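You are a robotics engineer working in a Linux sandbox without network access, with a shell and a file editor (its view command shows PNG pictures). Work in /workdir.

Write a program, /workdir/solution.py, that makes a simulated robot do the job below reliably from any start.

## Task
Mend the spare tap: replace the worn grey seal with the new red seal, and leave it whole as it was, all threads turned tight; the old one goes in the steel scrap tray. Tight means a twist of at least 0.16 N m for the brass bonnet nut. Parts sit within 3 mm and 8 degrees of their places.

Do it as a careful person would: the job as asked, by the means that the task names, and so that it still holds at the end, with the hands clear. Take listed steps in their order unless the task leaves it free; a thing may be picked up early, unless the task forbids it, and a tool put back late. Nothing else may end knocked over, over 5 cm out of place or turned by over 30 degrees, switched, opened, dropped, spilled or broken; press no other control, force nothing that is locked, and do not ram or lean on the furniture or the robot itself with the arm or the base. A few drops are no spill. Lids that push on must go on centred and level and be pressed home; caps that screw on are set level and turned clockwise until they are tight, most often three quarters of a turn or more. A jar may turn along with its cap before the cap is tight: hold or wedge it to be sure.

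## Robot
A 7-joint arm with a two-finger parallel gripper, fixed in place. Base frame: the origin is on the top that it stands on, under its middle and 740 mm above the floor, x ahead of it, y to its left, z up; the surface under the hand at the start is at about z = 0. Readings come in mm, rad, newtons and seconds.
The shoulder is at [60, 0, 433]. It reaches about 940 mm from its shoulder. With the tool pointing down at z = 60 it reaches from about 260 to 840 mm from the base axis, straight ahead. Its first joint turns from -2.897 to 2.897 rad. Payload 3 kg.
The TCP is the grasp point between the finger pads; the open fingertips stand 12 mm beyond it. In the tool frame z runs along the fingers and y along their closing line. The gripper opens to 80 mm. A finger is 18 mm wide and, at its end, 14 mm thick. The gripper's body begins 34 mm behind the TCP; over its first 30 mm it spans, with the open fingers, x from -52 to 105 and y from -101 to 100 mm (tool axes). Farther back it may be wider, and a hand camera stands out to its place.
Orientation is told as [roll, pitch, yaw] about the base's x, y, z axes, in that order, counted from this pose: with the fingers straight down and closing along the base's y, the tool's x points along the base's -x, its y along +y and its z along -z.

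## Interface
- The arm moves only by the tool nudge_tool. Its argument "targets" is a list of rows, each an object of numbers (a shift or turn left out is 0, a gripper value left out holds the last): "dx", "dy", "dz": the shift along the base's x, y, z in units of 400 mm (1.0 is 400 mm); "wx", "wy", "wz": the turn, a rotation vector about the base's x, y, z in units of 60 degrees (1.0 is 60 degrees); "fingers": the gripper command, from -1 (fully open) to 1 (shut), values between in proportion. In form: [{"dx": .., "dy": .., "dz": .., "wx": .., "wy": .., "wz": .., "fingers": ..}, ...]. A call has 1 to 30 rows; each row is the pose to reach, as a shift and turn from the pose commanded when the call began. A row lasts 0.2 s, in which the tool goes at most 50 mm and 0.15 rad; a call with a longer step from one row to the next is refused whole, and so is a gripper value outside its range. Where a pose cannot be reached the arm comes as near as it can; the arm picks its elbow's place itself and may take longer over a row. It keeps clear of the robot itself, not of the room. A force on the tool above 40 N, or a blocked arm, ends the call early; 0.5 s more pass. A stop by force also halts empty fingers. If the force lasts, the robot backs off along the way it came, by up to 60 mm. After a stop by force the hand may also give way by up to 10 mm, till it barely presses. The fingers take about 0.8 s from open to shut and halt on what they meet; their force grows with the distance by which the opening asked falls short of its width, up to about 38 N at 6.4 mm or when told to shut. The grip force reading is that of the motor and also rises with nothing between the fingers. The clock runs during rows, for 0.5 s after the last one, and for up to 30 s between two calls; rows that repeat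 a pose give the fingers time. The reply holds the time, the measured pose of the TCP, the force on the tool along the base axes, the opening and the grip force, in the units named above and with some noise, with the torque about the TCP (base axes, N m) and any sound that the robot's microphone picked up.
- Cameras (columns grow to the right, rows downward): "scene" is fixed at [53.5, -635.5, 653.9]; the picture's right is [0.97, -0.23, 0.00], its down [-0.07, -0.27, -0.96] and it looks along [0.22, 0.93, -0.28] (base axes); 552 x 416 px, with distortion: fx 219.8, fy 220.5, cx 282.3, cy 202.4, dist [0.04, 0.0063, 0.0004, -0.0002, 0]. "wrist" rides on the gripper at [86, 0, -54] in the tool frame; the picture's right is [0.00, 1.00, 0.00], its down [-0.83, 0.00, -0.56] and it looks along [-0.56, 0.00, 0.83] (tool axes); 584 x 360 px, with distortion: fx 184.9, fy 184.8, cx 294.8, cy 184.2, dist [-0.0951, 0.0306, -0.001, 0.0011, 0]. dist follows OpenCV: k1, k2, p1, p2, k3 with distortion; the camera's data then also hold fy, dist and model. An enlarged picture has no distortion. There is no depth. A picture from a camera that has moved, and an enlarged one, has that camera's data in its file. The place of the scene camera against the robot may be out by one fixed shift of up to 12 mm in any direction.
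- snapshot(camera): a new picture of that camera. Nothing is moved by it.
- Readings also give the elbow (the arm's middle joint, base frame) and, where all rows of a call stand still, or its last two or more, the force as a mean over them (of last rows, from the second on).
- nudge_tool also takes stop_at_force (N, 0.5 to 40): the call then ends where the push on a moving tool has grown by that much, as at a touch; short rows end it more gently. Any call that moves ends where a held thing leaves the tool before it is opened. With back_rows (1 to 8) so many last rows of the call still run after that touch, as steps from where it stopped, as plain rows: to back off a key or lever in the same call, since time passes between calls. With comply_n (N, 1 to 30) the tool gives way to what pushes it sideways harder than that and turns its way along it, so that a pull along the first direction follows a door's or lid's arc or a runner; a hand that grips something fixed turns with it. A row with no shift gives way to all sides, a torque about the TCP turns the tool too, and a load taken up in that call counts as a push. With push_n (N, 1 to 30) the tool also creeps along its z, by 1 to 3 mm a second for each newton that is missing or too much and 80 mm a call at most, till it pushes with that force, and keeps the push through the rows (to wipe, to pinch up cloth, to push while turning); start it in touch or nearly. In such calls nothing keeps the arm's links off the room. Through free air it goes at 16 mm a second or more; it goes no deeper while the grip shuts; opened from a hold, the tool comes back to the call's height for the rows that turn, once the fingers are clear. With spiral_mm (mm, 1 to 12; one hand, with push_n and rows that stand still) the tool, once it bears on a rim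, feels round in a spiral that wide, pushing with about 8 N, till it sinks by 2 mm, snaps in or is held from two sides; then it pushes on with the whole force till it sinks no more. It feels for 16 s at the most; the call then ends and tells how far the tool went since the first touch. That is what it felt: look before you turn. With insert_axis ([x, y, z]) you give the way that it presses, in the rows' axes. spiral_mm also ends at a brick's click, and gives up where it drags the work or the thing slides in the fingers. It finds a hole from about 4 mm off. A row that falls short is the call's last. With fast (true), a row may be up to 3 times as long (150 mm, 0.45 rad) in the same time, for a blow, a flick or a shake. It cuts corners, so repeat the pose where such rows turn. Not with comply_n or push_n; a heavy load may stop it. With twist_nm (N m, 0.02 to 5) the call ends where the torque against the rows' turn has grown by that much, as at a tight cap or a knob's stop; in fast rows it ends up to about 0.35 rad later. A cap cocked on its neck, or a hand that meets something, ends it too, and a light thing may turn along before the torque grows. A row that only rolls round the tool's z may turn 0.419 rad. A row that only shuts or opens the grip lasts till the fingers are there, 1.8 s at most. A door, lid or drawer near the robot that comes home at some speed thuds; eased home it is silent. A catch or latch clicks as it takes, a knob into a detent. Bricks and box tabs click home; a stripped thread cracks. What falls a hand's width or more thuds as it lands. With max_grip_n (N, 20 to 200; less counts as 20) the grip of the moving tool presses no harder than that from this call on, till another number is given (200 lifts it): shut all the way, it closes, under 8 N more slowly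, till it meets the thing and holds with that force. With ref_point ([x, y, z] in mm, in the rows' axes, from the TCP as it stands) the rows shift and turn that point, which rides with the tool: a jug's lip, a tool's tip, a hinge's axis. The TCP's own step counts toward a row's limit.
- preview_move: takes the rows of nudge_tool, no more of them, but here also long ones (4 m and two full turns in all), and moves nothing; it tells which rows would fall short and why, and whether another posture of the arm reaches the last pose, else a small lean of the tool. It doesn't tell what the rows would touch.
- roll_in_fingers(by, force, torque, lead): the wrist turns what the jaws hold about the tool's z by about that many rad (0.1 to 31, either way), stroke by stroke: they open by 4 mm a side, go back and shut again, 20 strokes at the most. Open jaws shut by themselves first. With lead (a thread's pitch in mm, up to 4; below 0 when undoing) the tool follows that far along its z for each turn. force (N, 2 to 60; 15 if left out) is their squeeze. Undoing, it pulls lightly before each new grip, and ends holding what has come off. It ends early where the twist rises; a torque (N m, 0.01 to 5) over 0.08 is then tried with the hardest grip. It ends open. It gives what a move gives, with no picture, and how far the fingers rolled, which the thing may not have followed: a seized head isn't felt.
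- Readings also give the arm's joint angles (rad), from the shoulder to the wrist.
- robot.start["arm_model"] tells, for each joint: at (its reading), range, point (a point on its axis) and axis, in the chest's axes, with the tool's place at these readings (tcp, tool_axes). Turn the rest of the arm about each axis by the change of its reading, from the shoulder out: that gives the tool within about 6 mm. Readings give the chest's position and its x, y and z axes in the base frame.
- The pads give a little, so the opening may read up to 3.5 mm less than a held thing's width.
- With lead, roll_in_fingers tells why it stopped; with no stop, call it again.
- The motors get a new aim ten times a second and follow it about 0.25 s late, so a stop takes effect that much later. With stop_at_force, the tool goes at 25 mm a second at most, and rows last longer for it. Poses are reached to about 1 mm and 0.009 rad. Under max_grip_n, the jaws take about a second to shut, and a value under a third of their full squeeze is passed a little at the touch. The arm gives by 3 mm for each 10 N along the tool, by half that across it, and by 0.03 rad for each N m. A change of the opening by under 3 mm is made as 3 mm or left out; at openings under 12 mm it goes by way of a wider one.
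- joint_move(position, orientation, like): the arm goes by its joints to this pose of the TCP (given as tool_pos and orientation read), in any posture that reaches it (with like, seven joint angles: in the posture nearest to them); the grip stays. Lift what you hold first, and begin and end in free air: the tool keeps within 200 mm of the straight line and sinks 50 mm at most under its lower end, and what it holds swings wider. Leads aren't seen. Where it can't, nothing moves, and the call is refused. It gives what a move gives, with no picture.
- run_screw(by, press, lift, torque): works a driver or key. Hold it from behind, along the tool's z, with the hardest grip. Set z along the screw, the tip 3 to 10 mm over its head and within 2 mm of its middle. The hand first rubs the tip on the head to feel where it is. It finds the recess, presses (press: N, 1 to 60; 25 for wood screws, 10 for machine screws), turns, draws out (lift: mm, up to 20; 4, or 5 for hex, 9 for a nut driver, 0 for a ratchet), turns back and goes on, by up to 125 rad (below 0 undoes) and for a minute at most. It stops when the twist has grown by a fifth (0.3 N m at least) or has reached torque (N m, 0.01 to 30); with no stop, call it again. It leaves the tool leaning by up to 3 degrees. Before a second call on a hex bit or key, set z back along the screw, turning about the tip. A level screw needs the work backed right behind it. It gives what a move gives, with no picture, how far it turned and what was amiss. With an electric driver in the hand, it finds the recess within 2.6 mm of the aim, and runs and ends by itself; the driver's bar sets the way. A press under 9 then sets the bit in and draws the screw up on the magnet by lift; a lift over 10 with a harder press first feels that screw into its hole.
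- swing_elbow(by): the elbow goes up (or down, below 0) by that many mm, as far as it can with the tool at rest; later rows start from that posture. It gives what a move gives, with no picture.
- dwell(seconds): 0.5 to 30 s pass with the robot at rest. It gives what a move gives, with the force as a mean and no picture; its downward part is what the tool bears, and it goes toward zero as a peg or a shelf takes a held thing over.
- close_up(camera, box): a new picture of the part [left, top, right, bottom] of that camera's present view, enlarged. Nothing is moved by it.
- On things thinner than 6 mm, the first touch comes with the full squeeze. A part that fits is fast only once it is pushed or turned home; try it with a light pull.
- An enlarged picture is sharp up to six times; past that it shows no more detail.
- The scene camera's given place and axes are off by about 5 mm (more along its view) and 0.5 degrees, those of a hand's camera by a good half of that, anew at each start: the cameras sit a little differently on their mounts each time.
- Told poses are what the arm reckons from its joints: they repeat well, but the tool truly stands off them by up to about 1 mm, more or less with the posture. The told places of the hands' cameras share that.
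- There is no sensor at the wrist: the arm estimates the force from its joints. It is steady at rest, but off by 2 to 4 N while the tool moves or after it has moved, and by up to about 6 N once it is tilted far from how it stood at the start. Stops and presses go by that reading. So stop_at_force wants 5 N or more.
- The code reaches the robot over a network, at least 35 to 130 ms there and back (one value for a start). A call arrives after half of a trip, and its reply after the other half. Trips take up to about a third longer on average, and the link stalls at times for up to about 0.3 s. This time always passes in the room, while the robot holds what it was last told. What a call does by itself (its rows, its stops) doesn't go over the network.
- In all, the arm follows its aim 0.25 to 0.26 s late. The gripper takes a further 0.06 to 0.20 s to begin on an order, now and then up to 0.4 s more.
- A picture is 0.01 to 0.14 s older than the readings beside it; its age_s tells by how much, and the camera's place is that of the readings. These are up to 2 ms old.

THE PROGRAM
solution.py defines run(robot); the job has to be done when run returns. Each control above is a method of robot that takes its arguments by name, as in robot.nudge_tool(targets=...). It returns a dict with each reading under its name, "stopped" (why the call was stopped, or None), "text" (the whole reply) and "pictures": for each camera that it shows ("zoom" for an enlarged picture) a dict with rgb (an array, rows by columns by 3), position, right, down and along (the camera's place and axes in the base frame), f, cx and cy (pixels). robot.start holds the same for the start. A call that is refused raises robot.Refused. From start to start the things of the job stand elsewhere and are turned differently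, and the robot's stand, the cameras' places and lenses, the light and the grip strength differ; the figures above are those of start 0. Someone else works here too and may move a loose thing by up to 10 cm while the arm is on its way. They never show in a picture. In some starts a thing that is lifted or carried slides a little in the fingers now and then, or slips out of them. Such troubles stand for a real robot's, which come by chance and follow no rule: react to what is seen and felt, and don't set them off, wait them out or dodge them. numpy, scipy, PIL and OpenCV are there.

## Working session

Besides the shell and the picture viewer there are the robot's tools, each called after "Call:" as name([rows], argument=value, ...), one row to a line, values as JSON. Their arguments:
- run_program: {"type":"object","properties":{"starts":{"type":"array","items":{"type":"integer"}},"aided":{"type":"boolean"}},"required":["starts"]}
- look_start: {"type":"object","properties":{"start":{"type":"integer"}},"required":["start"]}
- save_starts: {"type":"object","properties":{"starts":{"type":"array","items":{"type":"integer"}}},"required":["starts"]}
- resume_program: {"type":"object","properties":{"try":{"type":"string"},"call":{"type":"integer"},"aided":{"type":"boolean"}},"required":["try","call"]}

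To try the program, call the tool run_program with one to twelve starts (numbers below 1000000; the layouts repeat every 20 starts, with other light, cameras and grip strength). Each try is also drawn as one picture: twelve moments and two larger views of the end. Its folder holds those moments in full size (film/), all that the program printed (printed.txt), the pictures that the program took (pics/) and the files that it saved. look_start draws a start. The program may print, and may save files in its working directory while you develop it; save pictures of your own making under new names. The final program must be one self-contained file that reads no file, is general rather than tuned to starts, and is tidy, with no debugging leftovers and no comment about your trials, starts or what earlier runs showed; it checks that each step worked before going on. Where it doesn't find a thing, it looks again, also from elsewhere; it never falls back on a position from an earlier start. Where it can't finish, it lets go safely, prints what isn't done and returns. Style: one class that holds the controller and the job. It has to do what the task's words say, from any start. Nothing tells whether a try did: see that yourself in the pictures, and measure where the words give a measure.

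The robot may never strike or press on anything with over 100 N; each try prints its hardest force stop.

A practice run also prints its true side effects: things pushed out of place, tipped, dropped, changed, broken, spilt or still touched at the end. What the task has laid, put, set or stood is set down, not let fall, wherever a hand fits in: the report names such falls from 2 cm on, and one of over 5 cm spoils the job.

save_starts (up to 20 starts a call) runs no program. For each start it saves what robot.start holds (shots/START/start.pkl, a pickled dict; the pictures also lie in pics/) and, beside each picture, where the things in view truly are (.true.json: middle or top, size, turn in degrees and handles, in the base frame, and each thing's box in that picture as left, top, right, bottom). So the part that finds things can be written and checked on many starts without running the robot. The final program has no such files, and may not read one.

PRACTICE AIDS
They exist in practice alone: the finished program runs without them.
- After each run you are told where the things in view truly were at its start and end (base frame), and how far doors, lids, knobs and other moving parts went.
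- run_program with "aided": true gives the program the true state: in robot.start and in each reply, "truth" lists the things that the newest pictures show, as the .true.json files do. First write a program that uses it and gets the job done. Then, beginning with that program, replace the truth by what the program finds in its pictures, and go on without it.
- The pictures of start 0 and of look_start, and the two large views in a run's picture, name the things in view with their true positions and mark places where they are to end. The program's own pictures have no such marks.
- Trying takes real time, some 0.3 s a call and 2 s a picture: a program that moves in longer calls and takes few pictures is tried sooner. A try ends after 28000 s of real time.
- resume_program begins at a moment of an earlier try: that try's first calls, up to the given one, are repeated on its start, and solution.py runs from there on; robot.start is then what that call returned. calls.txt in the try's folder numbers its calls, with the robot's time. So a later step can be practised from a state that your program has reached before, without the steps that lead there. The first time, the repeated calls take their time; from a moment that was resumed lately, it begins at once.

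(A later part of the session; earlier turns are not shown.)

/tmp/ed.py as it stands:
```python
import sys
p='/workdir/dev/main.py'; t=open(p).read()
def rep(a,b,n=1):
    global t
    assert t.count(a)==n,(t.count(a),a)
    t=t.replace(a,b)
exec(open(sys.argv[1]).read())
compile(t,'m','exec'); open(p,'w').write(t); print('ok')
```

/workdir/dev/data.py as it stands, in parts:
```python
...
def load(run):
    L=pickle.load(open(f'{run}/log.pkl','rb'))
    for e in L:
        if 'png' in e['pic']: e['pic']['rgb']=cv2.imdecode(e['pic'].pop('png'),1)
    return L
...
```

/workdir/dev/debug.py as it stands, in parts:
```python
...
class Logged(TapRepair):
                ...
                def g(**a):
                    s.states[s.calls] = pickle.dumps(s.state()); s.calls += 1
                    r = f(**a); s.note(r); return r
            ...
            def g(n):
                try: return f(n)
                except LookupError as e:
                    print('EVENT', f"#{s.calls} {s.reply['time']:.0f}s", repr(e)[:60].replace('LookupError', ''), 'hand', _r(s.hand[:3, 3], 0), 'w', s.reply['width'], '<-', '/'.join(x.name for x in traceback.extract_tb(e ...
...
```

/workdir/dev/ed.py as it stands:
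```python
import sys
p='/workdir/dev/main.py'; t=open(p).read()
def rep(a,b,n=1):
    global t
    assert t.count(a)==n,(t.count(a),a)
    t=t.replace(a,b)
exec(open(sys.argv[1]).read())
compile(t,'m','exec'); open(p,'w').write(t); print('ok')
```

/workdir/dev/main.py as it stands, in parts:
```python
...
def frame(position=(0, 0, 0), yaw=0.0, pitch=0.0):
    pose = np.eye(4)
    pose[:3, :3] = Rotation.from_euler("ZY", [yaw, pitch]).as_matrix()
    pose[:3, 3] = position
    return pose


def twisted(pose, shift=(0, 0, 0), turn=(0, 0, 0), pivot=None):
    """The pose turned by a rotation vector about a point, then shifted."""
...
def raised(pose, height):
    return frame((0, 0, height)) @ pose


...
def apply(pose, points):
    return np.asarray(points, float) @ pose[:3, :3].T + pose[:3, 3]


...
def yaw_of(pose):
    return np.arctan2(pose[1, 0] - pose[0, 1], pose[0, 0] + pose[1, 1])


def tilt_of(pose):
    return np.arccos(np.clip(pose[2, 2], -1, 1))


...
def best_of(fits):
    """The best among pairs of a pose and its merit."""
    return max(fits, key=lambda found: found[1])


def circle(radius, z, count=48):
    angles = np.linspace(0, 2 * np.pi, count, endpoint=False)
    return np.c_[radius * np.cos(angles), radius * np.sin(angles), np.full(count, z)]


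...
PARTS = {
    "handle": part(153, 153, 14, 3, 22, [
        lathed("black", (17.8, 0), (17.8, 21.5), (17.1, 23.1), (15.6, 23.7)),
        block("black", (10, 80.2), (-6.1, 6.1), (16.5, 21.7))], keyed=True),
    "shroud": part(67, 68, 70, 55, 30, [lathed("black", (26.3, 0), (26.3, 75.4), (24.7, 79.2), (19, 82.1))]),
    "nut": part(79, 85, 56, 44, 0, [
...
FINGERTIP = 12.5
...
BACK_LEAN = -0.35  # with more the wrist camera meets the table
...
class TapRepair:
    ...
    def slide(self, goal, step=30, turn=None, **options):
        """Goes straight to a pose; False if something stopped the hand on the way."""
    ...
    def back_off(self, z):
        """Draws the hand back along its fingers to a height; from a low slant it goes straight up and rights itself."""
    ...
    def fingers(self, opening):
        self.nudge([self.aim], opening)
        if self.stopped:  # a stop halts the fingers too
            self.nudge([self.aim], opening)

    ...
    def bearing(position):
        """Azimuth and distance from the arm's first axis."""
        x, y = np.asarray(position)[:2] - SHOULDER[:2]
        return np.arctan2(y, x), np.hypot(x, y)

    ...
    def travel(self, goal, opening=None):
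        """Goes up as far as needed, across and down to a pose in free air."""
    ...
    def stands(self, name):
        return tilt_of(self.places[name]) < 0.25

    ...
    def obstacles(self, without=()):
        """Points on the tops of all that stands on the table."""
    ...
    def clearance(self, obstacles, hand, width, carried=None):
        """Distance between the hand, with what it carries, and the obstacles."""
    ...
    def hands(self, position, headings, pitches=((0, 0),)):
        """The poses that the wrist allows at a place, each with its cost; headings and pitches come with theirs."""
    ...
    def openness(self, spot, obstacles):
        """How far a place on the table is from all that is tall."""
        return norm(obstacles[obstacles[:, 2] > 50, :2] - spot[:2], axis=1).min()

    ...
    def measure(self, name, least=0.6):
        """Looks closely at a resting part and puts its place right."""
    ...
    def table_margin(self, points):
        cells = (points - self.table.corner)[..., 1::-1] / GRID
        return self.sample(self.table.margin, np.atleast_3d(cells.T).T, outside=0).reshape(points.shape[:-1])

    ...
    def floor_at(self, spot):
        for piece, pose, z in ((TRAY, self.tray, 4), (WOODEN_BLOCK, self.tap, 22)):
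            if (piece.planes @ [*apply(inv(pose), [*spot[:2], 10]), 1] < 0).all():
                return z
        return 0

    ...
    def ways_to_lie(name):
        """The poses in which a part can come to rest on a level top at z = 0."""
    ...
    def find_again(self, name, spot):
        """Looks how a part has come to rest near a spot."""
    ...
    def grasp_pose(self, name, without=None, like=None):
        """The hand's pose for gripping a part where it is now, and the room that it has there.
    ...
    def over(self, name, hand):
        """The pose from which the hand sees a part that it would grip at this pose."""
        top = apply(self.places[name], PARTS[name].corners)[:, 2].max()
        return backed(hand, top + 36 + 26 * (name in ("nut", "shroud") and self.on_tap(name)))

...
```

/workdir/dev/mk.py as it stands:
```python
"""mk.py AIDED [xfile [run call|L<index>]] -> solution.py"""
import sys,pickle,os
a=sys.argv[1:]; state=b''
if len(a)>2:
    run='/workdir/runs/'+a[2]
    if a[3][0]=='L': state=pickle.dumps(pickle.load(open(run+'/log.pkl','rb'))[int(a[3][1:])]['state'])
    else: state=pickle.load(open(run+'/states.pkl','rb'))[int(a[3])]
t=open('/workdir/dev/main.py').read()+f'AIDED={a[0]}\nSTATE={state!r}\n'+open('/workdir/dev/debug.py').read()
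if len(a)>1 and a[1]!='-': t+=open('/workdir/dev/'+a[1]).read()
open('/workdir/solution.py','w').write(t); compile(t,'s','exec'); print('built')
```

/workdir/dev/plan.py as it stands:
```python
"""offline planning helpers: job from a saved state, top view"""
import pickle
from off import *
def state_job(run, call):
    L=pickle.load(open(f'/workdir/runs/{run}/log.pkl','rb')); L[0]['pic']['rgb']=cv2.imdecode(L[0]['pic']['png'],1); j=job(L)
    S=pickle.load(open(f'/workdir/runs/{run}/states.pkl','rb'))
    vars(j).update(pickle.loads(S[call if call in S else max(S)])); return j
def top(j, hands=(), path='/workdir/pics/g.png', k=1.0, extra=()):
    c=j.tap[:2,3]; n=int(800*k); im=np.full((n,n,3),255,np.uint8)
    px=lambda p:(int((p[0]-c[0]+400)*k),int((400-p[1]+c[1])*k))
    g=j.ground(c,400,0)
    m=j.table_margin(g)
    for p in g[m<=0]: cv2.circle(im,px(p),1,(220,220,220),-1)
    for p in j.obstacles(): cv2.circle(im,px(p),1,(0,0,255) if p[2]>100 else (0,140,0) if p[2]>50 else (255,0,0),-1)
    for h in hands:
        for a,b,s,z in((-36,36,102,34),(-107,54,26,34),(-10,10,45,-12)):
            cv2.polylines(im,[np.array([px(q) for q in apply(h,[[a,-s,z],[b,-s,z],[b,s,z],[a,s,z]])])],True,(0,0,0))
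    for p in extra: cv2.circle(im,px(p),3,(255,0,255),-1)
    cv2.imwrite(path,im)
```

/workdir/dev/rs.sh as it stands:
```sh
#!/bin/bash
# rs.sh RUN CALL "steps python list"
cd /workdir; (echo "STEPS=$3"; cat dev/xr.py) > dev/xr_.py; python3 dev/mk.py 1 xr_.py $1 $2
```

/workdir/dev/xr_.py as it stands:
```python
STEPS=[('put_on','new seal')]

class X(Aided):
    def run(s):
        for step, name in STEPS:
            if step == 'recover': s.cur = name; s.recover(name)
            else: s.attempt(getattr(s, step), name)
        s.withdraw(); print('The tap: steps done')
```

View /workdir/pics/g.png

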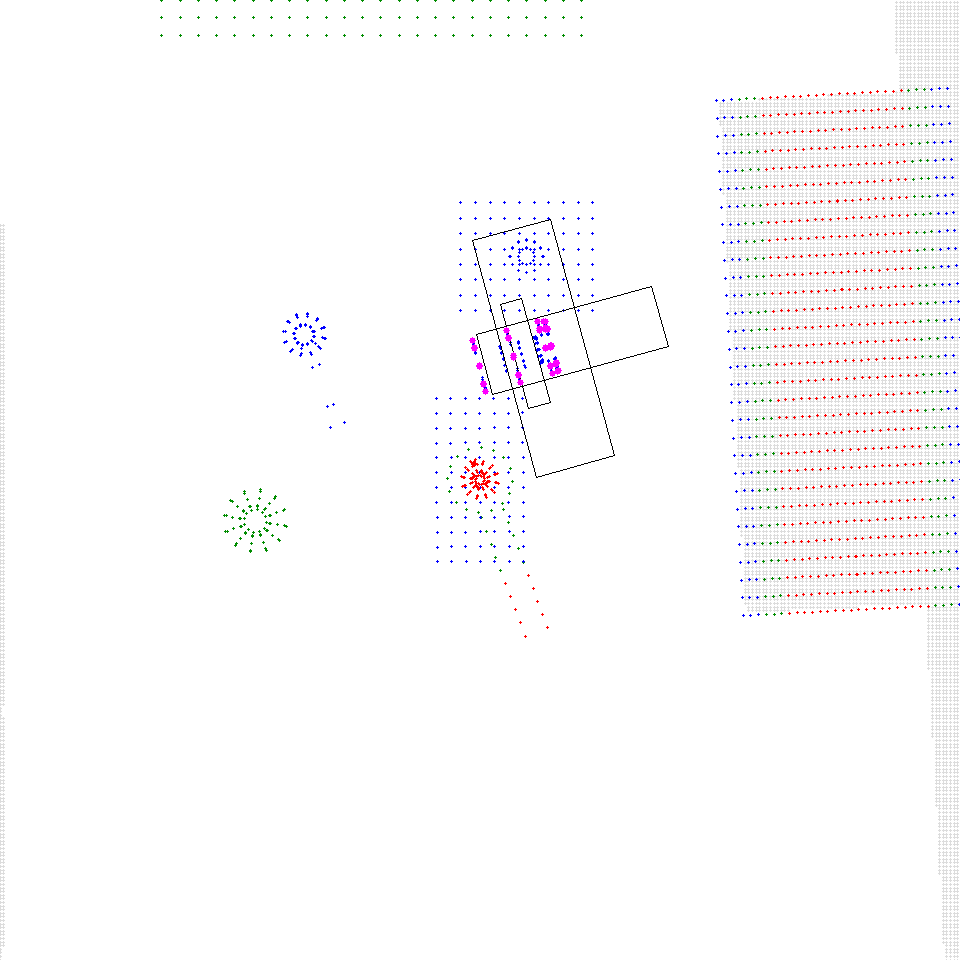

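View /workdir/runs/067_start218/film.png

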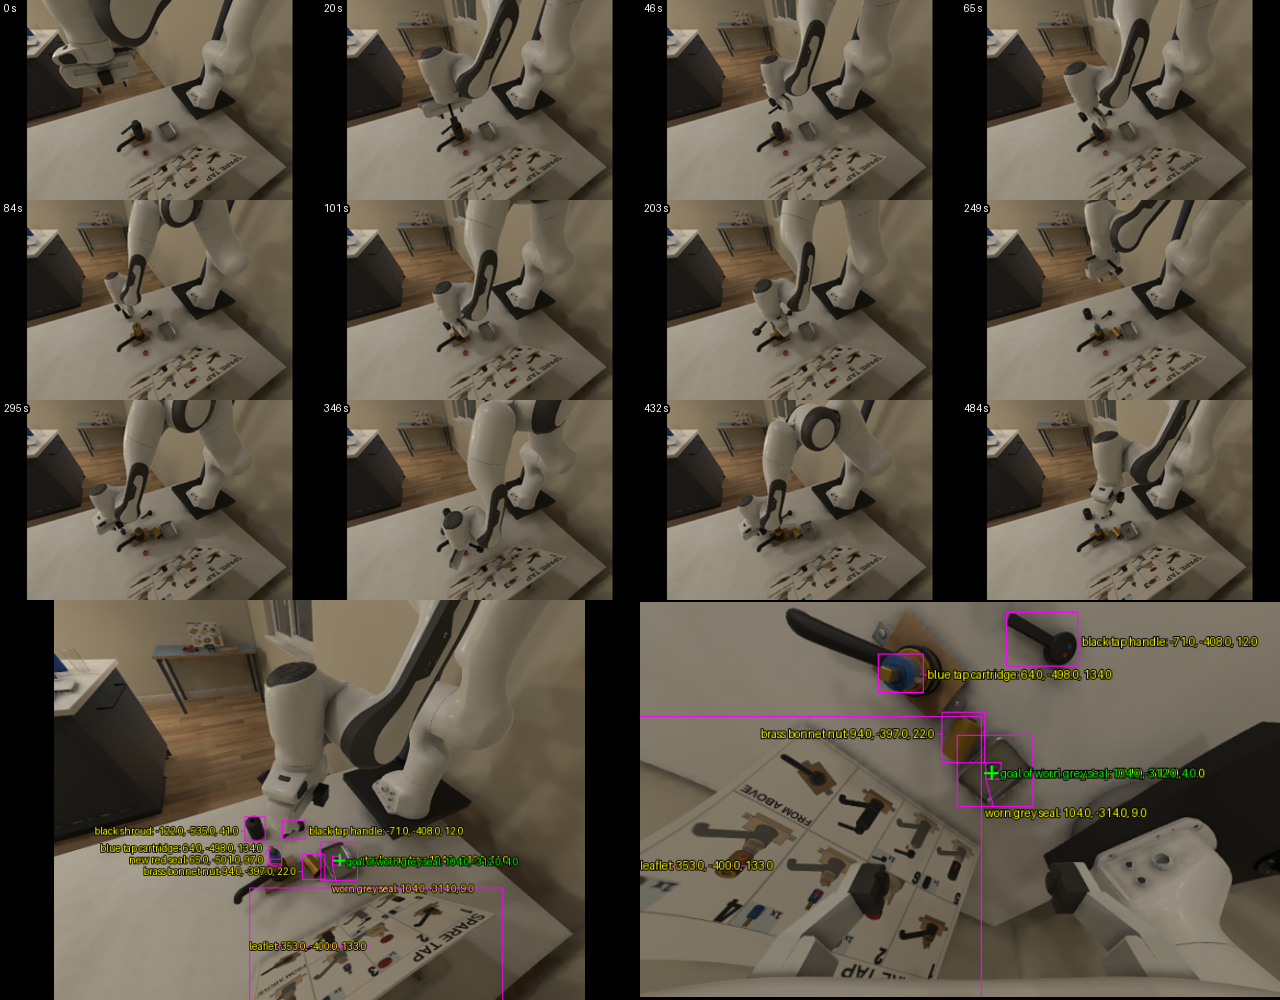

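```bash
cd /workdir; cat > /tmp/a.py <<'E'
from plan import *
self=j=state_job('067_start218', 999); name='nut'
spec, place, stroke = PARTS[name], self.places[name], 70
corners, middle = apply(place, spec.corners), self.middle(name)
everything, others = self.obstacles(), self.obstacles([name])
low = cKDTree(others[others[:, 2] <= 100, :2])
for way in circle(1,0,24):
    end = middle + stroke * way
    gaps = [low.query((corners + length * way)[:, :2])[0].min() for length in np.linspace(0, stroke, 6)]
    behind = middle + way * (((corners - middle) @ way).min() - 22)
    headings = [(np.arctan2(way[1], way[0]) + quarter * np.pi / 2, 0) for quarter in range(4)]
    best=[]
    for z in np.arange(self.floor_at(middle) + 3, middle[2], 9) + FINGERTIP:
        for cost, hand in self.hands([*behind[:2], z], headings, [(0, 0), (-0.3, 15), (0.3, 15)]):
            path = [twisted(hand, length * way) for length in (25, 50, stroke + 8)]
            best.append((round(min(self.clearance(everything, hand, 0), *[self.clearance(others, p, 0) for p in path])),z))
    print(round(np.degrees(np.arctan2(way[1],way[0]))), np.round(gaps), round(self.bearing(end)[1]), self.table_margin(end[None]).round(), max(best))
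E
./p /tmp/a.py; grep -n "floor_at" dev/main.py; sed -n 895,955p dev/main.py
```

```text
0 [ 8.  8.  6.  9. 14. 16.] 411 [101.] (0, np.float64(33.5))
15 [8. 6. 2. 1. 6. 3.] 393 [100.] (-2, np.float64(33.5))
30 [8. 4. 2. 0. 2. 0.] 374 [107.] (-1, np.float64(33.5))
45 [8. 1. 1. 2. 1. 1.] 357 [118.] (-3, np.float64(33.5))
60 [8. 1. 1. 0. 0. 0.] 343 [132.] (-6, np.float64(33.5))
75 [8. 1. 1. 0. 0. 0.] 333 [148.] (-2, np.float64(33.5))
90 [8. 2. 1. 0. 0. 0.] 327 [165.] (-3, np.float64(33.5))
105 [8. 1. 1. 0. 0. 0.] 328 [184.] (-1, np.float64(33.5))
120 [8. 2. 1. 0. 0. 1.] 334 [202.] (-1, np.float64(33.5))
135 [8. 1. 2. 0. 1. 0.] 345 [217.] (3, np.float64(33.5))
150 [8. 4. 1. 0. 1. 0.] 360 [228.] (4, np.float64(33.5))
165 [8. 6. 2. 0. 1. 1.] 377 [235.] (1, np.float64(33.5))
180 [8. 7. 6. 6. 9. 9.] 395 [241.] (0, np.float64(33.5))
-165 [8. 5. 2. 0. 4. 2.] 413 [238.] (-2, np.float64(33.5))
-150 [8. 5. 2. 0. 2. 1.] 430 [231.] (0, np.float64(33.5))
-135 [8. 3. 1. 0. 0. 1.] 444 [222.] (-1, np.float64(33.5))
-120 [8. 3. 2. 1. 0. 0.] 455 [209.] (-1, np.float64(33.5))
-105 [8. 1. 0. 1. 0. 0.] 463 [192.] (-1, np.float64(33.5))
-90 [8. 2. 1. 1. 1. 0.] 466 [174.] (-1, np.float64(33.5))
-75 [8. 2. 2. 1. 1. 1.] 466 [156.] (-1, np.float64(33.5))
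-60 [8. 1. 2. 1. 1. 1.] 462 [139.] (-1, np.float64(33.5))
-45 [8. 2. 1. 1. 1. 8.] 454 [123.] (-1, np.float64(33.5))
-30 [ 8.  5.  3.  1. 11. 21.] 442 [110.] (-1, np.float64(33.5))
-15 [ 8.  6.  4.  8. 20. 32.] 427 [103.] (1, np.float64(33.5))
899:    def floor_at(self, spot):
907:        return apply(pose, PARTS[name].corners)[:, 2].min() - self.floor_at(apply(pose, [0, 0, PARTS[name].height / 2]))
945:            pose = twisted(pose, eye + ray * (middle[2] + self.floor_at(spot) - eye[2]) / ray[2] - middle)
1173:            position[2] = max(position[2], self.floor_at(position) + 16.5)
1222:            for z in np.arange(self.floor_at(middle) + 3, middle[2], 9) + FINGERTIP:
            spots.append(grid.reshape(-1, 3)[patches.argmax()])
            patches[norm(grid - spots[-1], axis=-1) < 50] = 0
        return spots

    def floor_at(self, spot):
        for piece, pose, z in ((TRAY, self.tray, 4), (WOODEN_BLOCK, self.tap, 22)):
            if (piece.planes @ [*apply(inv(pose), [*spot[:2], 10]), 1] < 0).all():
                return z
        return 0

    def over_floor(self, name, pose):
        """How high a part's lowest point is over what it would rest on."""
        return apply(pose, PARTS[name].corners)[:, 2].min() - self.floor_at(apply(pose, [0, 0, PARTS[name].height / 2]))

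    def settled(self, name, pose):
        """The pose put right for a part that stands nearly upright on a level top."""
        if tilt_of(pose) > 0.15:
            return pose
        pose = frame(pose[:3, 3], yaw_of(pose))
        return raised(pose, -self.over_floor(name, pose))

    @staticmethod
    def ways_to_lie(name):
        """The poses in which a part can come to rest on a level top at z = 0."""
        spec = PARTS[name]
        rolls = {"handle": [(90, -9), (-90, 9), (180, 0)], "cartridge": [(90, 0), (90, 45)],
                 "shroud": [(90, 0), (180, 0)], "nut": [(90, 0), (180, 0)]}.get(name, [(90, 0)])
        for roll, spin in [(0, 0)] + rolls:
            pose = twisted(frame(yaw=np.radians(spin)), turn=(np.radians(roll), 0, 0))
            lying = abs(roll) == 90
            pose = raised(pose, -apply(pose, spec.pieces[0].points)[:, 2].min())
            for yaw in np.linspace(0, 2 * np.pi, 16 if lying or spec.keyed else 1, endpoint=False):
                yield frame(yaw=yaw) @ pose

    def recognise(self, name, spot):
        """Looks closely at a place and gives the pose in which the part lies there, or None."""
        spec = PARTS[name]
        reach = 25 + np.ptp(spec.corners, axis=0).max()
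        self.travel(self.viewpoint(spot))
        view = self.close_up(np.vstack([spot + circle(0.8 * reach, z) for z in (0, spec.height / 2)]))
        grid = self.ground(spot, reach, spot[2])
        patch = self.from_above([view], grid, spec.colour, cv2.MORPH_TOPHAT, int(spec.radius + 12), [name, "tray"])
        patch = cv2.GaussianBlur(np.nan_to_num(patch), (0, 0), 1)
        peak = (patch - 0.002 * norm(grid - spot, axis=-1)).argmax()
        labels = cv2.connectedComponents((patch > 0.55 * patch.flat[peak]).astype(np.uint8))[1]
        eye = view.camera[:3, 3]
        ray = grid[labels == labels.flat[peak]].mean(0) - eye
        fits = []
        for pose in self.ways_to_lie(name):
            middle = apply(pose, spec.pieces[0].points.mean(0) + [10 * (name == "handle"), 0, 0])
            pose = twisted(pose, eye + ray * (middle[2] + self.floor_at(spot) - eye[2]) / ray[2] - middle)
            fits.append(self.fit(view, name, pose, (0, 1, 5), reaches=(10, 7, 5, 3, 2, 1.2, 0.8)))
        fits = sorted(fits, key=lambda found: -found[1])[:8]
        for freedom in (0, 1, 2, 5), range(6):
            for pose, _ in fits[:8] if best_of(fits)[1] < 0.9 else []:
                refined = self.fit(view, name, pose, freedom)
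                if abs(self.over_floor(name, refined[0])) < 4:
                    fits.append(refined)
        pose, match = best_of(fits)
        return self.settled(name, pose) if match > 0.63 else None
```

```bash
cd /workdir; cp dev/main.py dev/main_v4.py; cat > /tmp/e.py <<'E'
rep('''    def sweep(self, name):
        """Pushes a part over the table into the open with the shut fingers."""
        spec, place, stroke = PARTS[name], self.places[name], 70
        corners, middle = apply(place, spec.corners), self.middle(name)
        everything, others = self.obstacles(), self.obstacles([name])
        low = cKDTree(others[others[:, 2] <= 100, :2])
        choices = []
        for way in circle(1, 0, 16):
            end = middle + stroke * way
            gaps = [low.query((corners + length * way)[:, :2])[0].min() for length in np.linspace(0, stroke, 6)]
            distance = self.bearing(end)[1]
            if min(gaps) < min(gaps[0], 12) or self.table_margin(end[None])[0] < 80 or not 280 < distance < 760:
                continue
            behind = middle + way * (((corners - middle) @ way).min() - 22)
            headings = [(np.arctan2(way[1], way[0]) + quarter * np.pi / 2, 0) for quarter in range(4)]
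            merit = min(self.openness(end, others), 150) + min(gaps[-1], 40) - 0.3 * max(0, distance - 620)
            for z in np.arange(self.floor_at(middle) + 3, middle[2], 9) + FINGERTIP:
                for cost, hand in self.hands([*behind[:2], z], headings, [(0, 0), (-0.3, 15), (0.3, 15)]):
                    path = [twisted(hand, length * way) for length in (25, 50, stroke + 8)]
                    if self.clearance(everything, hand, 0) > 3 and all(self.clearance(others, p, 0) > 3 for p in path):
                        choices.append(((hand, way), merit - cost - z / 3))
        if not choices:
            raise RuntimeError(f"there is no room for the hand at the {name}")
        hand, way = best_of(choices)[0]
        self.travel(self.over(name, hand), 0)
        self.measure(name)
        if norm(self.places[name][:2, 3] - place[:2, 3]) < 4:
            if self.slide(hand, step=5, stop_at_force=10):
                self.slide(twisted(hand, (stroke + 8) * way), step=4, stop_at_force=12)
                self.slide(twisted(self.aim, -8 * way))
            self.back_off(self.over(name, self.aim)[2, 3])
            self.find_again(name, middle + stroke * way)
''','''    def stroke_for(self, name):
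        """The pose at which the shut fingers start pushing a part into the open, and the shift that it is to make."""
        corners, middle = apply(self.places[name], PARTS[name].corners), self.middle(name)
        everything, others = self.obstacles(), self.obstacles([name])
        low, floor = cKDTree(others[others[:, 2] <= 100, :2]), self.floor_at(middle)
        heights = np.arange(floor + 3, middle[2] + (0 if self.stands(name) else 0.5) * (middle[2] - floor), 6)
        strokes = []
        for shift in np.vstack([circle(70, 0, 24), circle(40, 0, 24)]):
            end = middle + shift
            gaps = [low.query((corners + share * shift)[:, :2])[0].min() for share in np.linspace(0, 1, 8)]
            squeeze, distance = min(gaps[0], 12) - min(gaps), self.bearing(end)[1]
            if squeeze < 5 and gaps[-1] > 7 and self.table_margin(end[None])[0] > 80 and 280 < distance < 760:
                merit = min(self.openness(end, others), 150) + min(gaps[-1], 40) - 0.3 * max(0, distance - 620)
                strokes.append((shift, merit - 5 * max(squeeze, 0)))
        choices = []
        for shift, merit in sorted(strokes, key=lambda entry: -entry[1]):
            if choices and merit < best_of(choices)[1]:
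                break
            way = shift / norm(shift)
            behind = middle + way * (((corners - middle) @ way).min() - 22)
            headings = [(np.arctan2(way[1], way[0]) + turn, 15 * abs(np.sin(2 * turn)))
                        for turn in np.arange(12) * np.pi / 6]
            for z in heights:
                for cost, hand in self.hands([*behind[:2], z + FINGERTIP], headings, [(0, 0), (-0.3, 15), (0.3, 15)]):
                    if self.clearance(everything, hand, 0) > 3 and all(
                            self.clearance(others, twisted(hand, share * (shift + 8 * way)), 0) > 3
                            for share in (1 / 3, 2 / 3, 1)):
                        choices.append(((hand, shift), merit - cost - z / 3))
        if not choices:
            raise RuntimeError(f"there is no room for the hand at the {name}")
        return best_of(choices)[0]

    def sweep(self, name):
        """Pushes a part over the table into the open with the shut fingers."""
        middle, (hand, shift) = self.middle(name), self.stroke_for(name)
        slack = 8 * shift / norm(shift)
        self.travel(self.over(name, hand), 0)
        self.measure(name)
        if norm(self.middle(name)[:2] - middle[:2]) < 4:
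            if self.slide(hand, step=5, stop_at_force=10):
                self.slide(twisted(hand, shift + slack), step=4, stop_at_force=12)
                self.slide(twisted(self.aim, -slack))
            self.back_off(self.over(name, self.aim)[2, 3])
            self.find_again(name, middle + shift)
''')
E
python3 dev/ed.py /tmp/e.py; cat dev/off.py | head -30; cat > /tmp/a.py <<'E'
from plan import *
import time
self=j=state_job('067_start218', 999); name='nut'
t=time.time(); h,s=j.stroke_for(name); print(time.time()-t, h[:3,3], np.degrees(yaw_of(h)), tilt_of(h), s)
top(j,[h,twisted(h,s)],extra=apply(j.places['nut'],PARTS['nut'].corners)[::6],k=1.0)
j.places[name]=twisted(j.places[name],s); print(j.grasp_pose(name)[1])
E
./p /tmp/a.py
```

```text
ok
"""offline replay helpers"""
import sys; sys.path.insert(0,'/workdir/dev')
import importlib, main as M
from main import *
from data import load, montage
TN = {"handle": "black tap handle", "shroud": "black shroud", "nut": "brass bonnet nut", "cartridge": "blue tap cartridge", "old seal": "worn grey seal", "new seal": "new red seal"}
def r(x,n=1): return np.round(np.asarray(x,float),n).tolist()
def truth(e,name): return next((t for t in e['truth'] or [] if t['name']==TN.get(name,name)),None)
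def true_pose(e,name):
    t=truth(e,name)
    if t is None: return None
    yaw=np.radians(t['yaw']+90); pitch=np.radians(t['tilt']) if name=='handle' and t['tilt']<10 else 0
    R=frame(yaw=yaw,pitch=pitch)
    return frame(np.array(t['centre'],float)-R[:3,:3]@[{'handle':31,'cartridge':-2.3}.get(name,0),0,PARTS[name].height/2],yaw,pitch)
def job(L):
    j=object.__new__(TapRepair); e=L[0]; j.hand=e['hand']; j.reply={'width':e['width']}
    j.lens=j.view(e['pic'],False); j.mount=inv(j.hand)@j.lens.camera; j.places={}; j.held=j.grip=j.tap=j.tray=j.leaflet=None
    return j
def at(j,e,state=True):
    j.hand=e['hand']; j.reply={'width':e['width']}
    if state:
        for k,v in e['state'].items():
            if k!='mount': setattr(j,k,{a:b.copy() for a,b in v.items()} if k=='places' else v)
    return j.view(e['pic'],e['wrist'])
def recal(j,L):
    S=[]; 
    for e in L:
        if e['tag']=='survey' and 'dist' not in e['pic']:
            v=at(j,e); d=j.find_dots(v,np.r_[j.tap[:2,3],177.5],20)
            if d is not None: S.append((v,d))
0.07142090797424316 [  36.64873481 -394.34195239   39.5       ] -90.00000000000001 0.0 [70.  0.  0.]
5.414487556480636
```

```bash
cd /workdir; cat > dev/mc.py <<'E'
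from plan import *
import time, collections
rng=np.random.default_rng(int(sys.argv[1]))
runs=['067_start%d'%s for s in range(218,229)]
res=collections.Counter(); fails=[]; tmax=0
t0=time.time()
while time.time()-t0<400:
    run=rng.choice(runs); j=state_job(run,99999); j.barred=[]; j.held=None
    name=rng.choice(['handle','shroud','nut','cartridge','old seal','new seal'])
    order=['new seal','cartridge','nut','shroud','handle']
    j.places={n:raised(j.tap,PARTS[n].seat) for n in order[:order.index(name)]} if name in order else {}
    ways=list(j.ways_to_lie(name)); 
    lying=[w for w in ways if abs(tilt_of(w)-np.pi/2)<0.1]
    pose=(lying if rng.random()<0.7 else ways); pose=frame(yaw=rng.uniform(0,6.3))@pose[rng.integers(len(pose))]
    a=rng.uniform(0,6.3); d=rng.uniform(45,190)
    j.places[name]=pose; m=j.middle(name); j.places[name]=twisted(pose,np.r_[j.tap[:2,3]+d*np.array([np.cos(a),np.sin(a)])-m[:2],0])
    c=apply(j.places[name],PARTS[name].corners); c=np.vstack([c,(c+j.middle(name))/2])
    fl={j.floor_at(p) for p in c}
    if len(fl)>1 or fl=={22}: continue
    j.places[name]=raised(j.places[name],fl.pop())
    lo=apply(inv(j.tap),c)
    if ((lo[:,0]>0)&(lo[:,0]<135)&(abs(lo[:,1])<11)&(lo[:,2]>36+(lo[:,0]-20)*.6)).any(): continue
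    start=j.places[name].copy()
    for k in range(6):
        if j.grasp_pose(name)[1]>0: res[name,k]+=1; break
        try:
            t=time.time(); h,s=j.stroke_for(name); tmax=max(tmax,time.time()-t)
        except RuntimeError: res[name,'none%d'%k]+=1; fails.append((run,name,start)); break
        j.places[name]=twisted(j.places[name],s)
    else: res[name,'loop']+=1; fails.append((run,name,start))
for k in sorted(res,key=str): print(k,res[k])
print(tmax)
pickle.dump(fails,open('/tmp/fails%s.pkl'%sys.argv[1],'wb'))
E
./p dev/mc.py 1
```

```text
(np.str_('cartridge'), 'none0') 72
(np.str_('cartridge'), 'none1') 3
(np.str_('cartridge'), 'none2') 1
(np.str_('cartridge'), 0) 189
(np.str_('cartridge'), 1) 12
(np.str_('cartridge'), 2) 1
(np.str_('cartridge'), 3) 1
(np.str_('handle'), 'none0') 55
(np.str_('handle'), 'none1') 6
(np.str_('handle'), 0) 191
(np.str_('handle'), 1) 22
(np.str_('handle'), 2) 3
(np.str_('new seal'), 'none0') 111
(np.str_('new seal'), 0) 249
(np.str_('new seal'), 1) 17
(np.str_('new seal'), 2) 4
(np.str_('nut'), 'loop') 1
(np.str_('nut'), 'none0') 67
(np.str_('nut'), 'none1') 2
(np.str_('nut'), 'none2') 1
(np.str_('nut'), 0) 191
(np.str_('nut'), 1) 24
(np.str_('nut'), 2) 3
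(np.str_('old seal'), 'none0') 118
(np.str_('old seal'), 'none1') 3
(np.str_('old seal'), 0) 264
(np.str_('old seal'), 1) 14
(np.str_('old seal'), 2) 2
(np.str_('old seal'), 3) 1
(np.str_('shroud'), 'loop') 1
(np.str_('shroud'), 'none0') 52
(np.str_('shroud'), 'none1') 5
(np.str_('shroud'), 0) 159
(np.str_('shroud'), 1) 13
(np.str_('shroud'), 2) 4
(np.str_('shroud'), 4) 1
1.9679253101348877
```

```bash
cd /workdir; cat > /tmp/a.py <<'E'
from plan import *
F=pickle.load(open('/tmp/fails1.pkl','rb'))
im=np.full((800,800,3),255,np.uint8); col={'handle':(0,0,0),'shroud':(128,0,128),'nut':(0,160,200),'cartridge':(255,0,0),'old seal':(128,128,128),'new seal':(0,0,255)}
J={}
for run,name,p in F:
    j=J.setdefault(run,None) or state_job(run,99999); J[run]=j
    j.places[name]=p; m=apply(inv(j.tap),j.middle(name))
    cv2.circle(im,(int(400+2*m[0]),int(400-2*m[1])),3,col[name],-1)
for j in J.values():
    t=apply(inv(j.tap),j.tray[:3,3]); print(j.tap[:2,3].round(), t.round(), round(j.bearing(j.tap[:3,3])[1]), j.table_margin(j.tap[None,:3,3]).round())
cv2.polylines(im,[np.array([(400+2*x,400-2*y) for x,y,_ in apply(frame(yaw=-0.35),[[-68,-36,0],[68,-36,0],[68,36,0],[-68,36,0]])]).astype(int)],True,(0,0,0))
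cv2.circle(im,(400,400),53,(0,0,0)); cv2.line(im,(400,400),(670,400),(0,0,0),2)
cv2.imwrite('/workdir/pics/g.png',im)
E
./p /tmp/a.py
```

```text
[ 165. -551.] [-211.  -11.    0.] 561 [132.]
[505. 272.] [-249.   80.    0.] 522 [158.]
[ 400. -307.] [ -52. -101.    0.] 459 [160.]
[ 400. -308.] [-200.  -74.    0.] 459 [226.]
[550.  65.] [-71. -92.   0.] 495 [81.]
[265. 450.] [-158.   39.    0.] 494 [176.]
[ 165. -500.] [-197.  -60.    0.] 511 [242.]
[  65. -500.] [-161.  101.    0.] 500 [215.]
[ 294. -272.] [-149.   37.    0.] 359 [163.]
[ 165. -451.] [-149.  -83.    0.] 463 [225.]
[ 165. -550.] [-248.   81.    0.] 560 [217.]
```

View /workdir/pics/g.png

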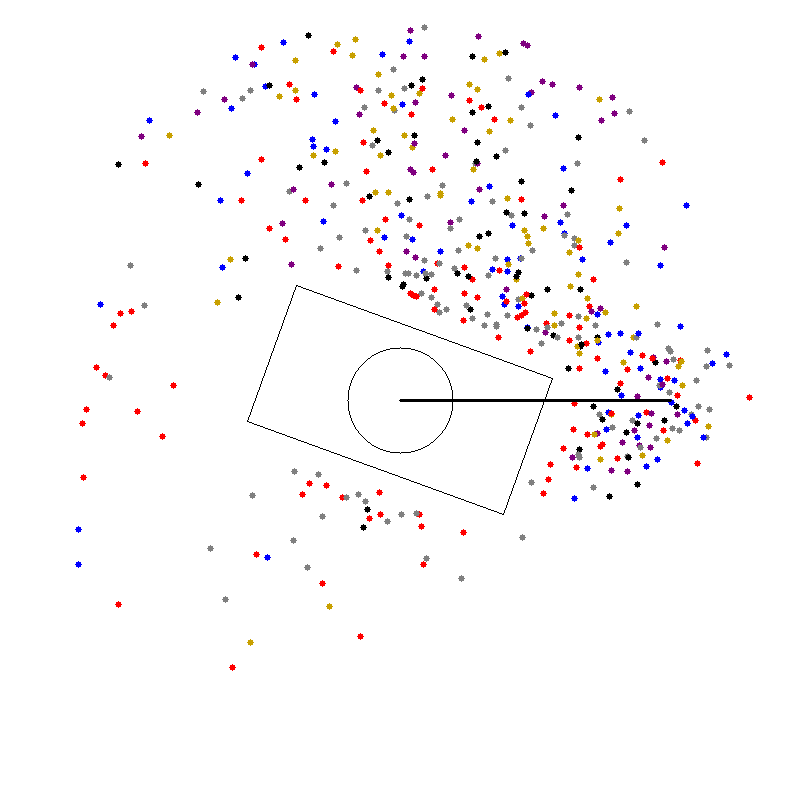

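```bash
cd /workdir; cat > /tmp/e.py <<'E'
rep('''            squeeze, distance = min(gaps[0], 12) - min(gaps), self.bearing(end)[1]
            if squeeze < 5 and gaps[-1] > 7 and self.table_margin(end[None])[0] > 80 and 280 < distance < 760:
''','''            squeeze, distance = min(gaps[0], 12) - min(gaps), self.bearing(end)[1]
            margin, margin_after = self.table_margin(np.array([middle, end]))
            if squeeze < 5 and gaps[-1] > 7 and margin_after > min(80, margin - 5) and 280 < distance < 760:
''')
rep('''                for cost, hand in self.hands([*behind[:2], z + FINGERTIP], headings, [(0, 0), (-0.3, 15), (0.3, 15)]):
''','''                for cost, hand in self.hands([*behind[:2], z + FINGERTIP], headings, pitches):
''')
rep('''        strokes = []
        for shift in''','''        pitches, strokes = [(0, 0), (BACK_LEAN, 15), (0.35, 15), (0.7, 40)], []
        for shift in''')
E
python3 dev/ed.py /tmp/e.py; sed -i 's/^    j.places\[name\]=raised(j.places\[name\],fl.pop())/&\n    if j.table_margin(c).min()<5: continue/; s/<400:/<240:/' dev/mc.py; ./p dev/mc.py 1 | sed 's/np.str_//' | tr '\n' ' '; ./p /tmp/a.py >/dev/null
```

```text
ok
(('cartridge'), 'none0') 25 (('cartridge'), 'none1') 3 (('cartridge'), 'none2') 2 (('cartridge'), 0) 83 (('cartridge'), 1) 8 (('cartridge'), 2) 1 (('cartridge'), 3) 1 (('handle'), 'none0') 10 (('handle'), 'none1') 4 (('handle'), 'none3') 1 (('handle'), 0) 93 (('handle'), 1) 10 (('handle'), 2) 1 (('new seal'), 'none0') 44 (('new seal'), 0) 122 (('new seal'), 1) 10 (('new seal'), 2) 5 (('nut'), 'loop') 2 (('nut'), 'none0') 13 (('nut'), 'none1') 1 (('nut'), 'none3') 1 (('nut'), 0) 67 (('nut'), 1) 12 (('nut'), 2) 2 (('old seal'), 'loop') 1 (('old seal'), 'none0') 49 (('old seal'), 'none1') 1 (('old seal'), 0) 122 (('old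 seal'), 1) 7 (('old seal'), 2) 2 (('shroud'), 'loop') 1 (('shroud'), 'none0') 9 (('shroud'), 'none1') 1 (('shroud'), 'none2') 1 (('shroud'), 0) 69 (('shroud'), 1) 4 (('shroud'), 2) 1 1.8979902267456055 
```

View /workdir/pics/g.png

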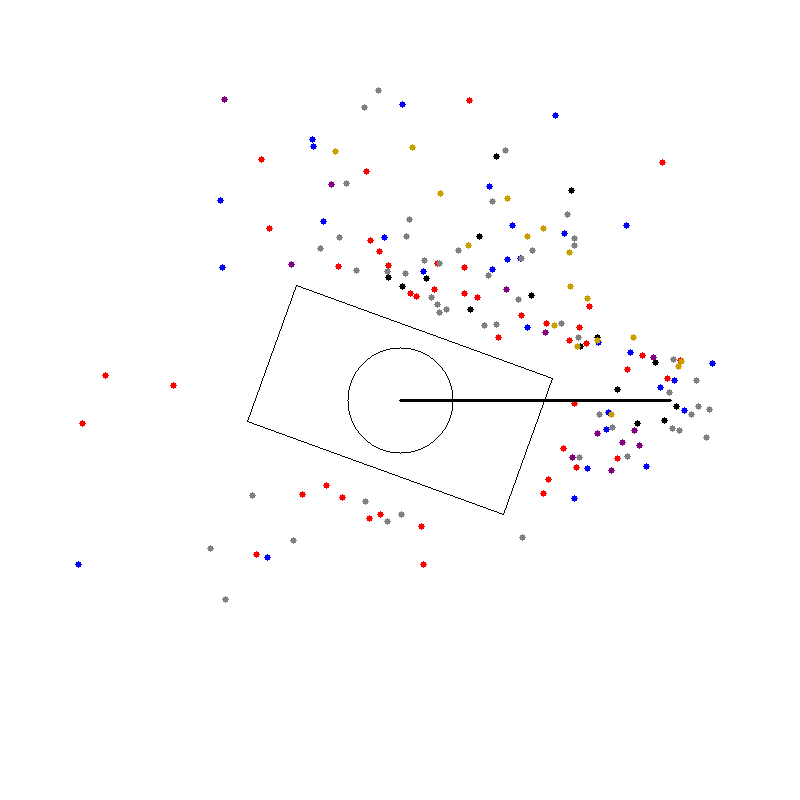

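```bash
cd /workdir; cat > /tmp/e.py <<'E'
rep("heights = np.arange(floor + 3, middle[2]","heights = np.arange(floor + 4, middle[2]")
E
python3 dev/ed.py /tmp/e.py; awk -F'[# ]' '/^#/{n=$2} n>=283 && n<=293' runs/067_start218/trace.txt | cut -c1-200; ./p -c "
import pickle; print(sorted(pickle.load(open('/workdir/runs/067_start218/states.pkl','rb')))[-12:])"
```

```text
ok
[247, 248, 249, 250, 251, 252, 253, 254, 255, 256, 257, 258]
```

```bash
cd /workdir; awk -F'[# ]' '/^#/{n=$2} n>=246' runs/067_start218/trace.txt | cut -c1-220; tail -22 runs/067_start218/calls.txt | cut -c1-100; cat dev/xr.py
```

```text
#246 466 put_on/ease_off [65.0, -500.2, 134.9] F [-0.1, -3.1, 8.9] w 26.7 44.1 q [-0.01, 0.01, -0.46]
#247 468 put_on/ease_off [65.2, -499.9, 134.8] F [0.9, -4.5, 1.7] w 26.7 44.1 q [-0.01, 0.01, -0.46]
#248 470 put_on/release/fingers [65.2, -499.9, 134.8] F [0.7, 0.5, 1.4] w 49.7 0.1 q [-0.01, 0.01, -0.46]
#249 471 put_on/release/back_off/slide [65.4, -497.6, 201.4] F [0.7, 1.3, -0.9] w 49.7 0.1 q [-0.02, 0.02, -0.46]
#250 472 put_on/travel/jump [65.0, -500.3, 202.5] F [0.5, 2.0, 0.5] w 49.7 0.0 q [0.03, -0.01, -0.34]
   fit cartridge match 0.95 at [65.2, -500.4, 100.3] rel [-0.1, -0.0, -102.2] rot [-0.6, 0.1] | err [0.3, 0.3, -1.2] yaw -0.3 truetilt 0
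===== put_on nut
#252 474 put_on/fetch/pick/reach_for/make_room/find_again/fingers [65.3, -500.6, 202.3] F [0.6, 1.8, 0.6] w 79.7 0.1 q [0.03, -0.01, -0.34]
#253 477 put_on/fetch/pick/reach_for/make_room/find_again/recognise/travel/jump [84.1, -399.9, 202.6] F [-0.3, -0.1, 0.9] w 79.7 0.1 q [0.08, -0.01, -2.25]
#254 479 put_on/fetch/pick/reach_for/make_room/find_again/recognise/travel/go/slide [83.9, -399.8, 140.4] F [0.2, -0.3, 1.5] w 79.7 0.1 q [0.0, 0.0, -2.26]
   fit nut match 0.80 at [64.7, -405.8, 21.4] rel [-18.2, 8.9, -119.0] rot [63.3, -0.2] | err [-27.6, 13.2, 30.8] yaw 90.8 truetilt 90
   fit nut match 0.81 at [64.7, -405.8, 21.4] rel [-18.2, 8.9, -119.0] rot [63.3, -0.2] | err [-27.6, 13.2, 30.9] yaw 90.8 truetilt 90
   fit nut match 0.79 at [64.7, -405.8, 21.4] rel [-18.2, 8.9, -119.0] rot [63.3, -0.2] | err [-27.6, 13.2, 30.8] yaw 90.8 truetilt 90
   fit nut match 0.50 at [139.2, -384.4, 19.7] rel [51.1, -25.7, -120.8] rot [-118.0, 0.2] | err [41.8, -21.3, 29.0] yaw -90.5 truetilt 90
   fit nut match 0.52 at [139.3, -384.3, 19.6] rel [51.3, -25.7, -120.9] rot [-117.9, 0.2] | err [42.0, -21.4, 28.9] yaw -90.4 truetilt 90
   fit nut match 0.52 at [139.3, -384.3, 19.6] rel [51.3, -25.7, -120.8] rot [-117.9, 0.2] | err [42.0, -21.4, 29.0] yaw -90.4 truetilt 90
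   fit nut match 0.53 at [139.3, -384.2, 19.5] rel [51.4, -25.6, -120.9] rot [-117.8, 0.2] | err [42.0, -21.3, 28.9] yaw -90.3 truetilt 90
   fit nut match 0.43 at [91.7, -403.0, 60.8] rel [3.6, -7.4, -79.6] rot [-47.3, 0.1] | err [-5.7, -3.1, 70.2] yaw 151.0 truetilt 90
EVENT recognise nut [84.0, -400.0, 15.0] 0.88 ([95.0, -397.0, 22.0], 'yaw', 17, 'tilt', 90) ([94.0, -397.0, 22.0], -75.0, 90)
Stopped: there is no room for the hand at the nut. Not done: put on the nut, put on the shroud, put on the handle
#256 481 withdraw/fingers [83.9, -399.8, 140.6] F [0.1, -0.3, 1.3] w 79.7 0.0 q [0.0, 0.0, -2.26]
#257 484 withdraw/back_off/slide [84.2, -399.7, 290.3] F [0.4, -0.4, -1.4] w 79.7 0.2 q [-0.02, -0.01, -2.25]
237 453.4 s nudge_tool
238 454.8 s nudge_tool
239 456.2 s nudge_tool
240 457.6 s nudge_tool
241 459.0 s nudge_tool
242 460.4 s nudge_tool
243 461.8 s nudge_tool
244 463.1 s nudge_tool
245 464.5 s nudge_tool
246 466.3 s nudge_tool
247 468.1 s nudge_tool
248 469.6 s nudge_tool
249 471.2 s nudge_tool
250 472.2 s joint_move
251 472.3 s close_up
252 473.7 s nudge_tool
253 477.2 s joint_move
254 479.4 s nudge_tool
255 479.4 s close_up
256 481.0 s nudge_tool
257 483.8 s nudge_tool
258 483.9 s snapshot

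class X(Aided):
    def run(s):
        for step, name in STEPS:
            if step == 'recover': s.cur = name; s.recover(name)
            else: s.attempt(getattr(s, step), name)
        s.withdraw(); print('The tap: steps done')
```

```bash
cd /workdir; dev/rs.sh 067_start218 251 "[('put_on','nut'),('put_on','shroud'),('put_on','handle')]"
```

```text
built
```

Call:
resume_program(try="067_start218", call=251, aided=true)

```text
start 218: the program ran to its end; ended at 875 s after 189 calls; force stops 0; side effects: none; picture: runs/068_start218/film.png
truly, at the start (base frame, mm): new red seal middle [169.0, -498.0, 5.0], turned -3.0 degrees; black tap handle middle [76.0, -530.0, 163.0], turned -160.0 degrees; black shroud middle [65.0, -500.0, 109.0], turned -160.0 degrees; scrap top [103.0, -324.0, 4.0], turned -177.0 degrees
truly, at the end (base frame, mm): black tap handle middle [75.0, -529.0, 164.0], turned -160.0 degrees; black shroud middle [65.0, -500.0, 109.0], turned -160.0 degrees; worn grey seal middle [104.0, -314.0, 9.0], turned -166.0 degrees; scrap top [104.0, -312.0, 4.0], turned 179.0 degrees; steel scrap tray middle [104.0, -312.0, 11.0], turned 179.0 degrees; leaflet middle [353.0, -400.0, 133.0], turned -91.0 degrees
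EVENT #0 472s KeyError('nut') hand [65.0, -501.0, 202.0] w 49.7 <- put_on/fetch/pick/reach_for/make_room/grasp_pose
EVENT recognise nut [92.0, -396.0, 15.0] 1.0 ([94.0, -398.0, 22.0], 'yaw', -165, 'tilt', 90) ([94.0, -397.0, 22.0], -75.0, 90)
EVENT recognise nut [84.0, -400.0, 15.0] 0.9 ([95.0, -397.0, 22.0], 'yaw', 15, 'tilt', 90) ([94.0, -397.0, 22.0], -75.0, 90)
EVENT recognise nut [174.0, -395.0, 15.0] 0.96 ([158.0, -403.0, 22.0], 'yaw', -180, 'tilt', 90) ([159.0, -404.0, 22.0], -90.0, 90)
EVENT recognise nut [183.0, -423.0, 15.0] 1.0 ([186.0, -429.0, 22.0], 'yaw', -195, 'tilt', 90) ([186.0, -429.0, 22.0], -104.0, 90)
EVENT recognise nut [-178.0, -300.0, 15.0] 1.0 ([-184.0, -306.0, 31.0], 'yaw', -93, 'tilt', 0) ([-184.0, -306.0, 31.0], -167.0, 0)
EVENT #73 595s ('the nut slipped') hand [-183.0, -306.0, 70.0] w 44.6 <- put_on/fetch/pick/back_off/slide
EVENT recognise nut [-183.0, -303.0, 15.0] 1.0 ([-183.0, -306.0, 31.0], 'yaw', -87, 'tilt', 0) ([-183.0, -306.0, 31.0], -169.0, 0)
The tap: steps done
cpu 6
```

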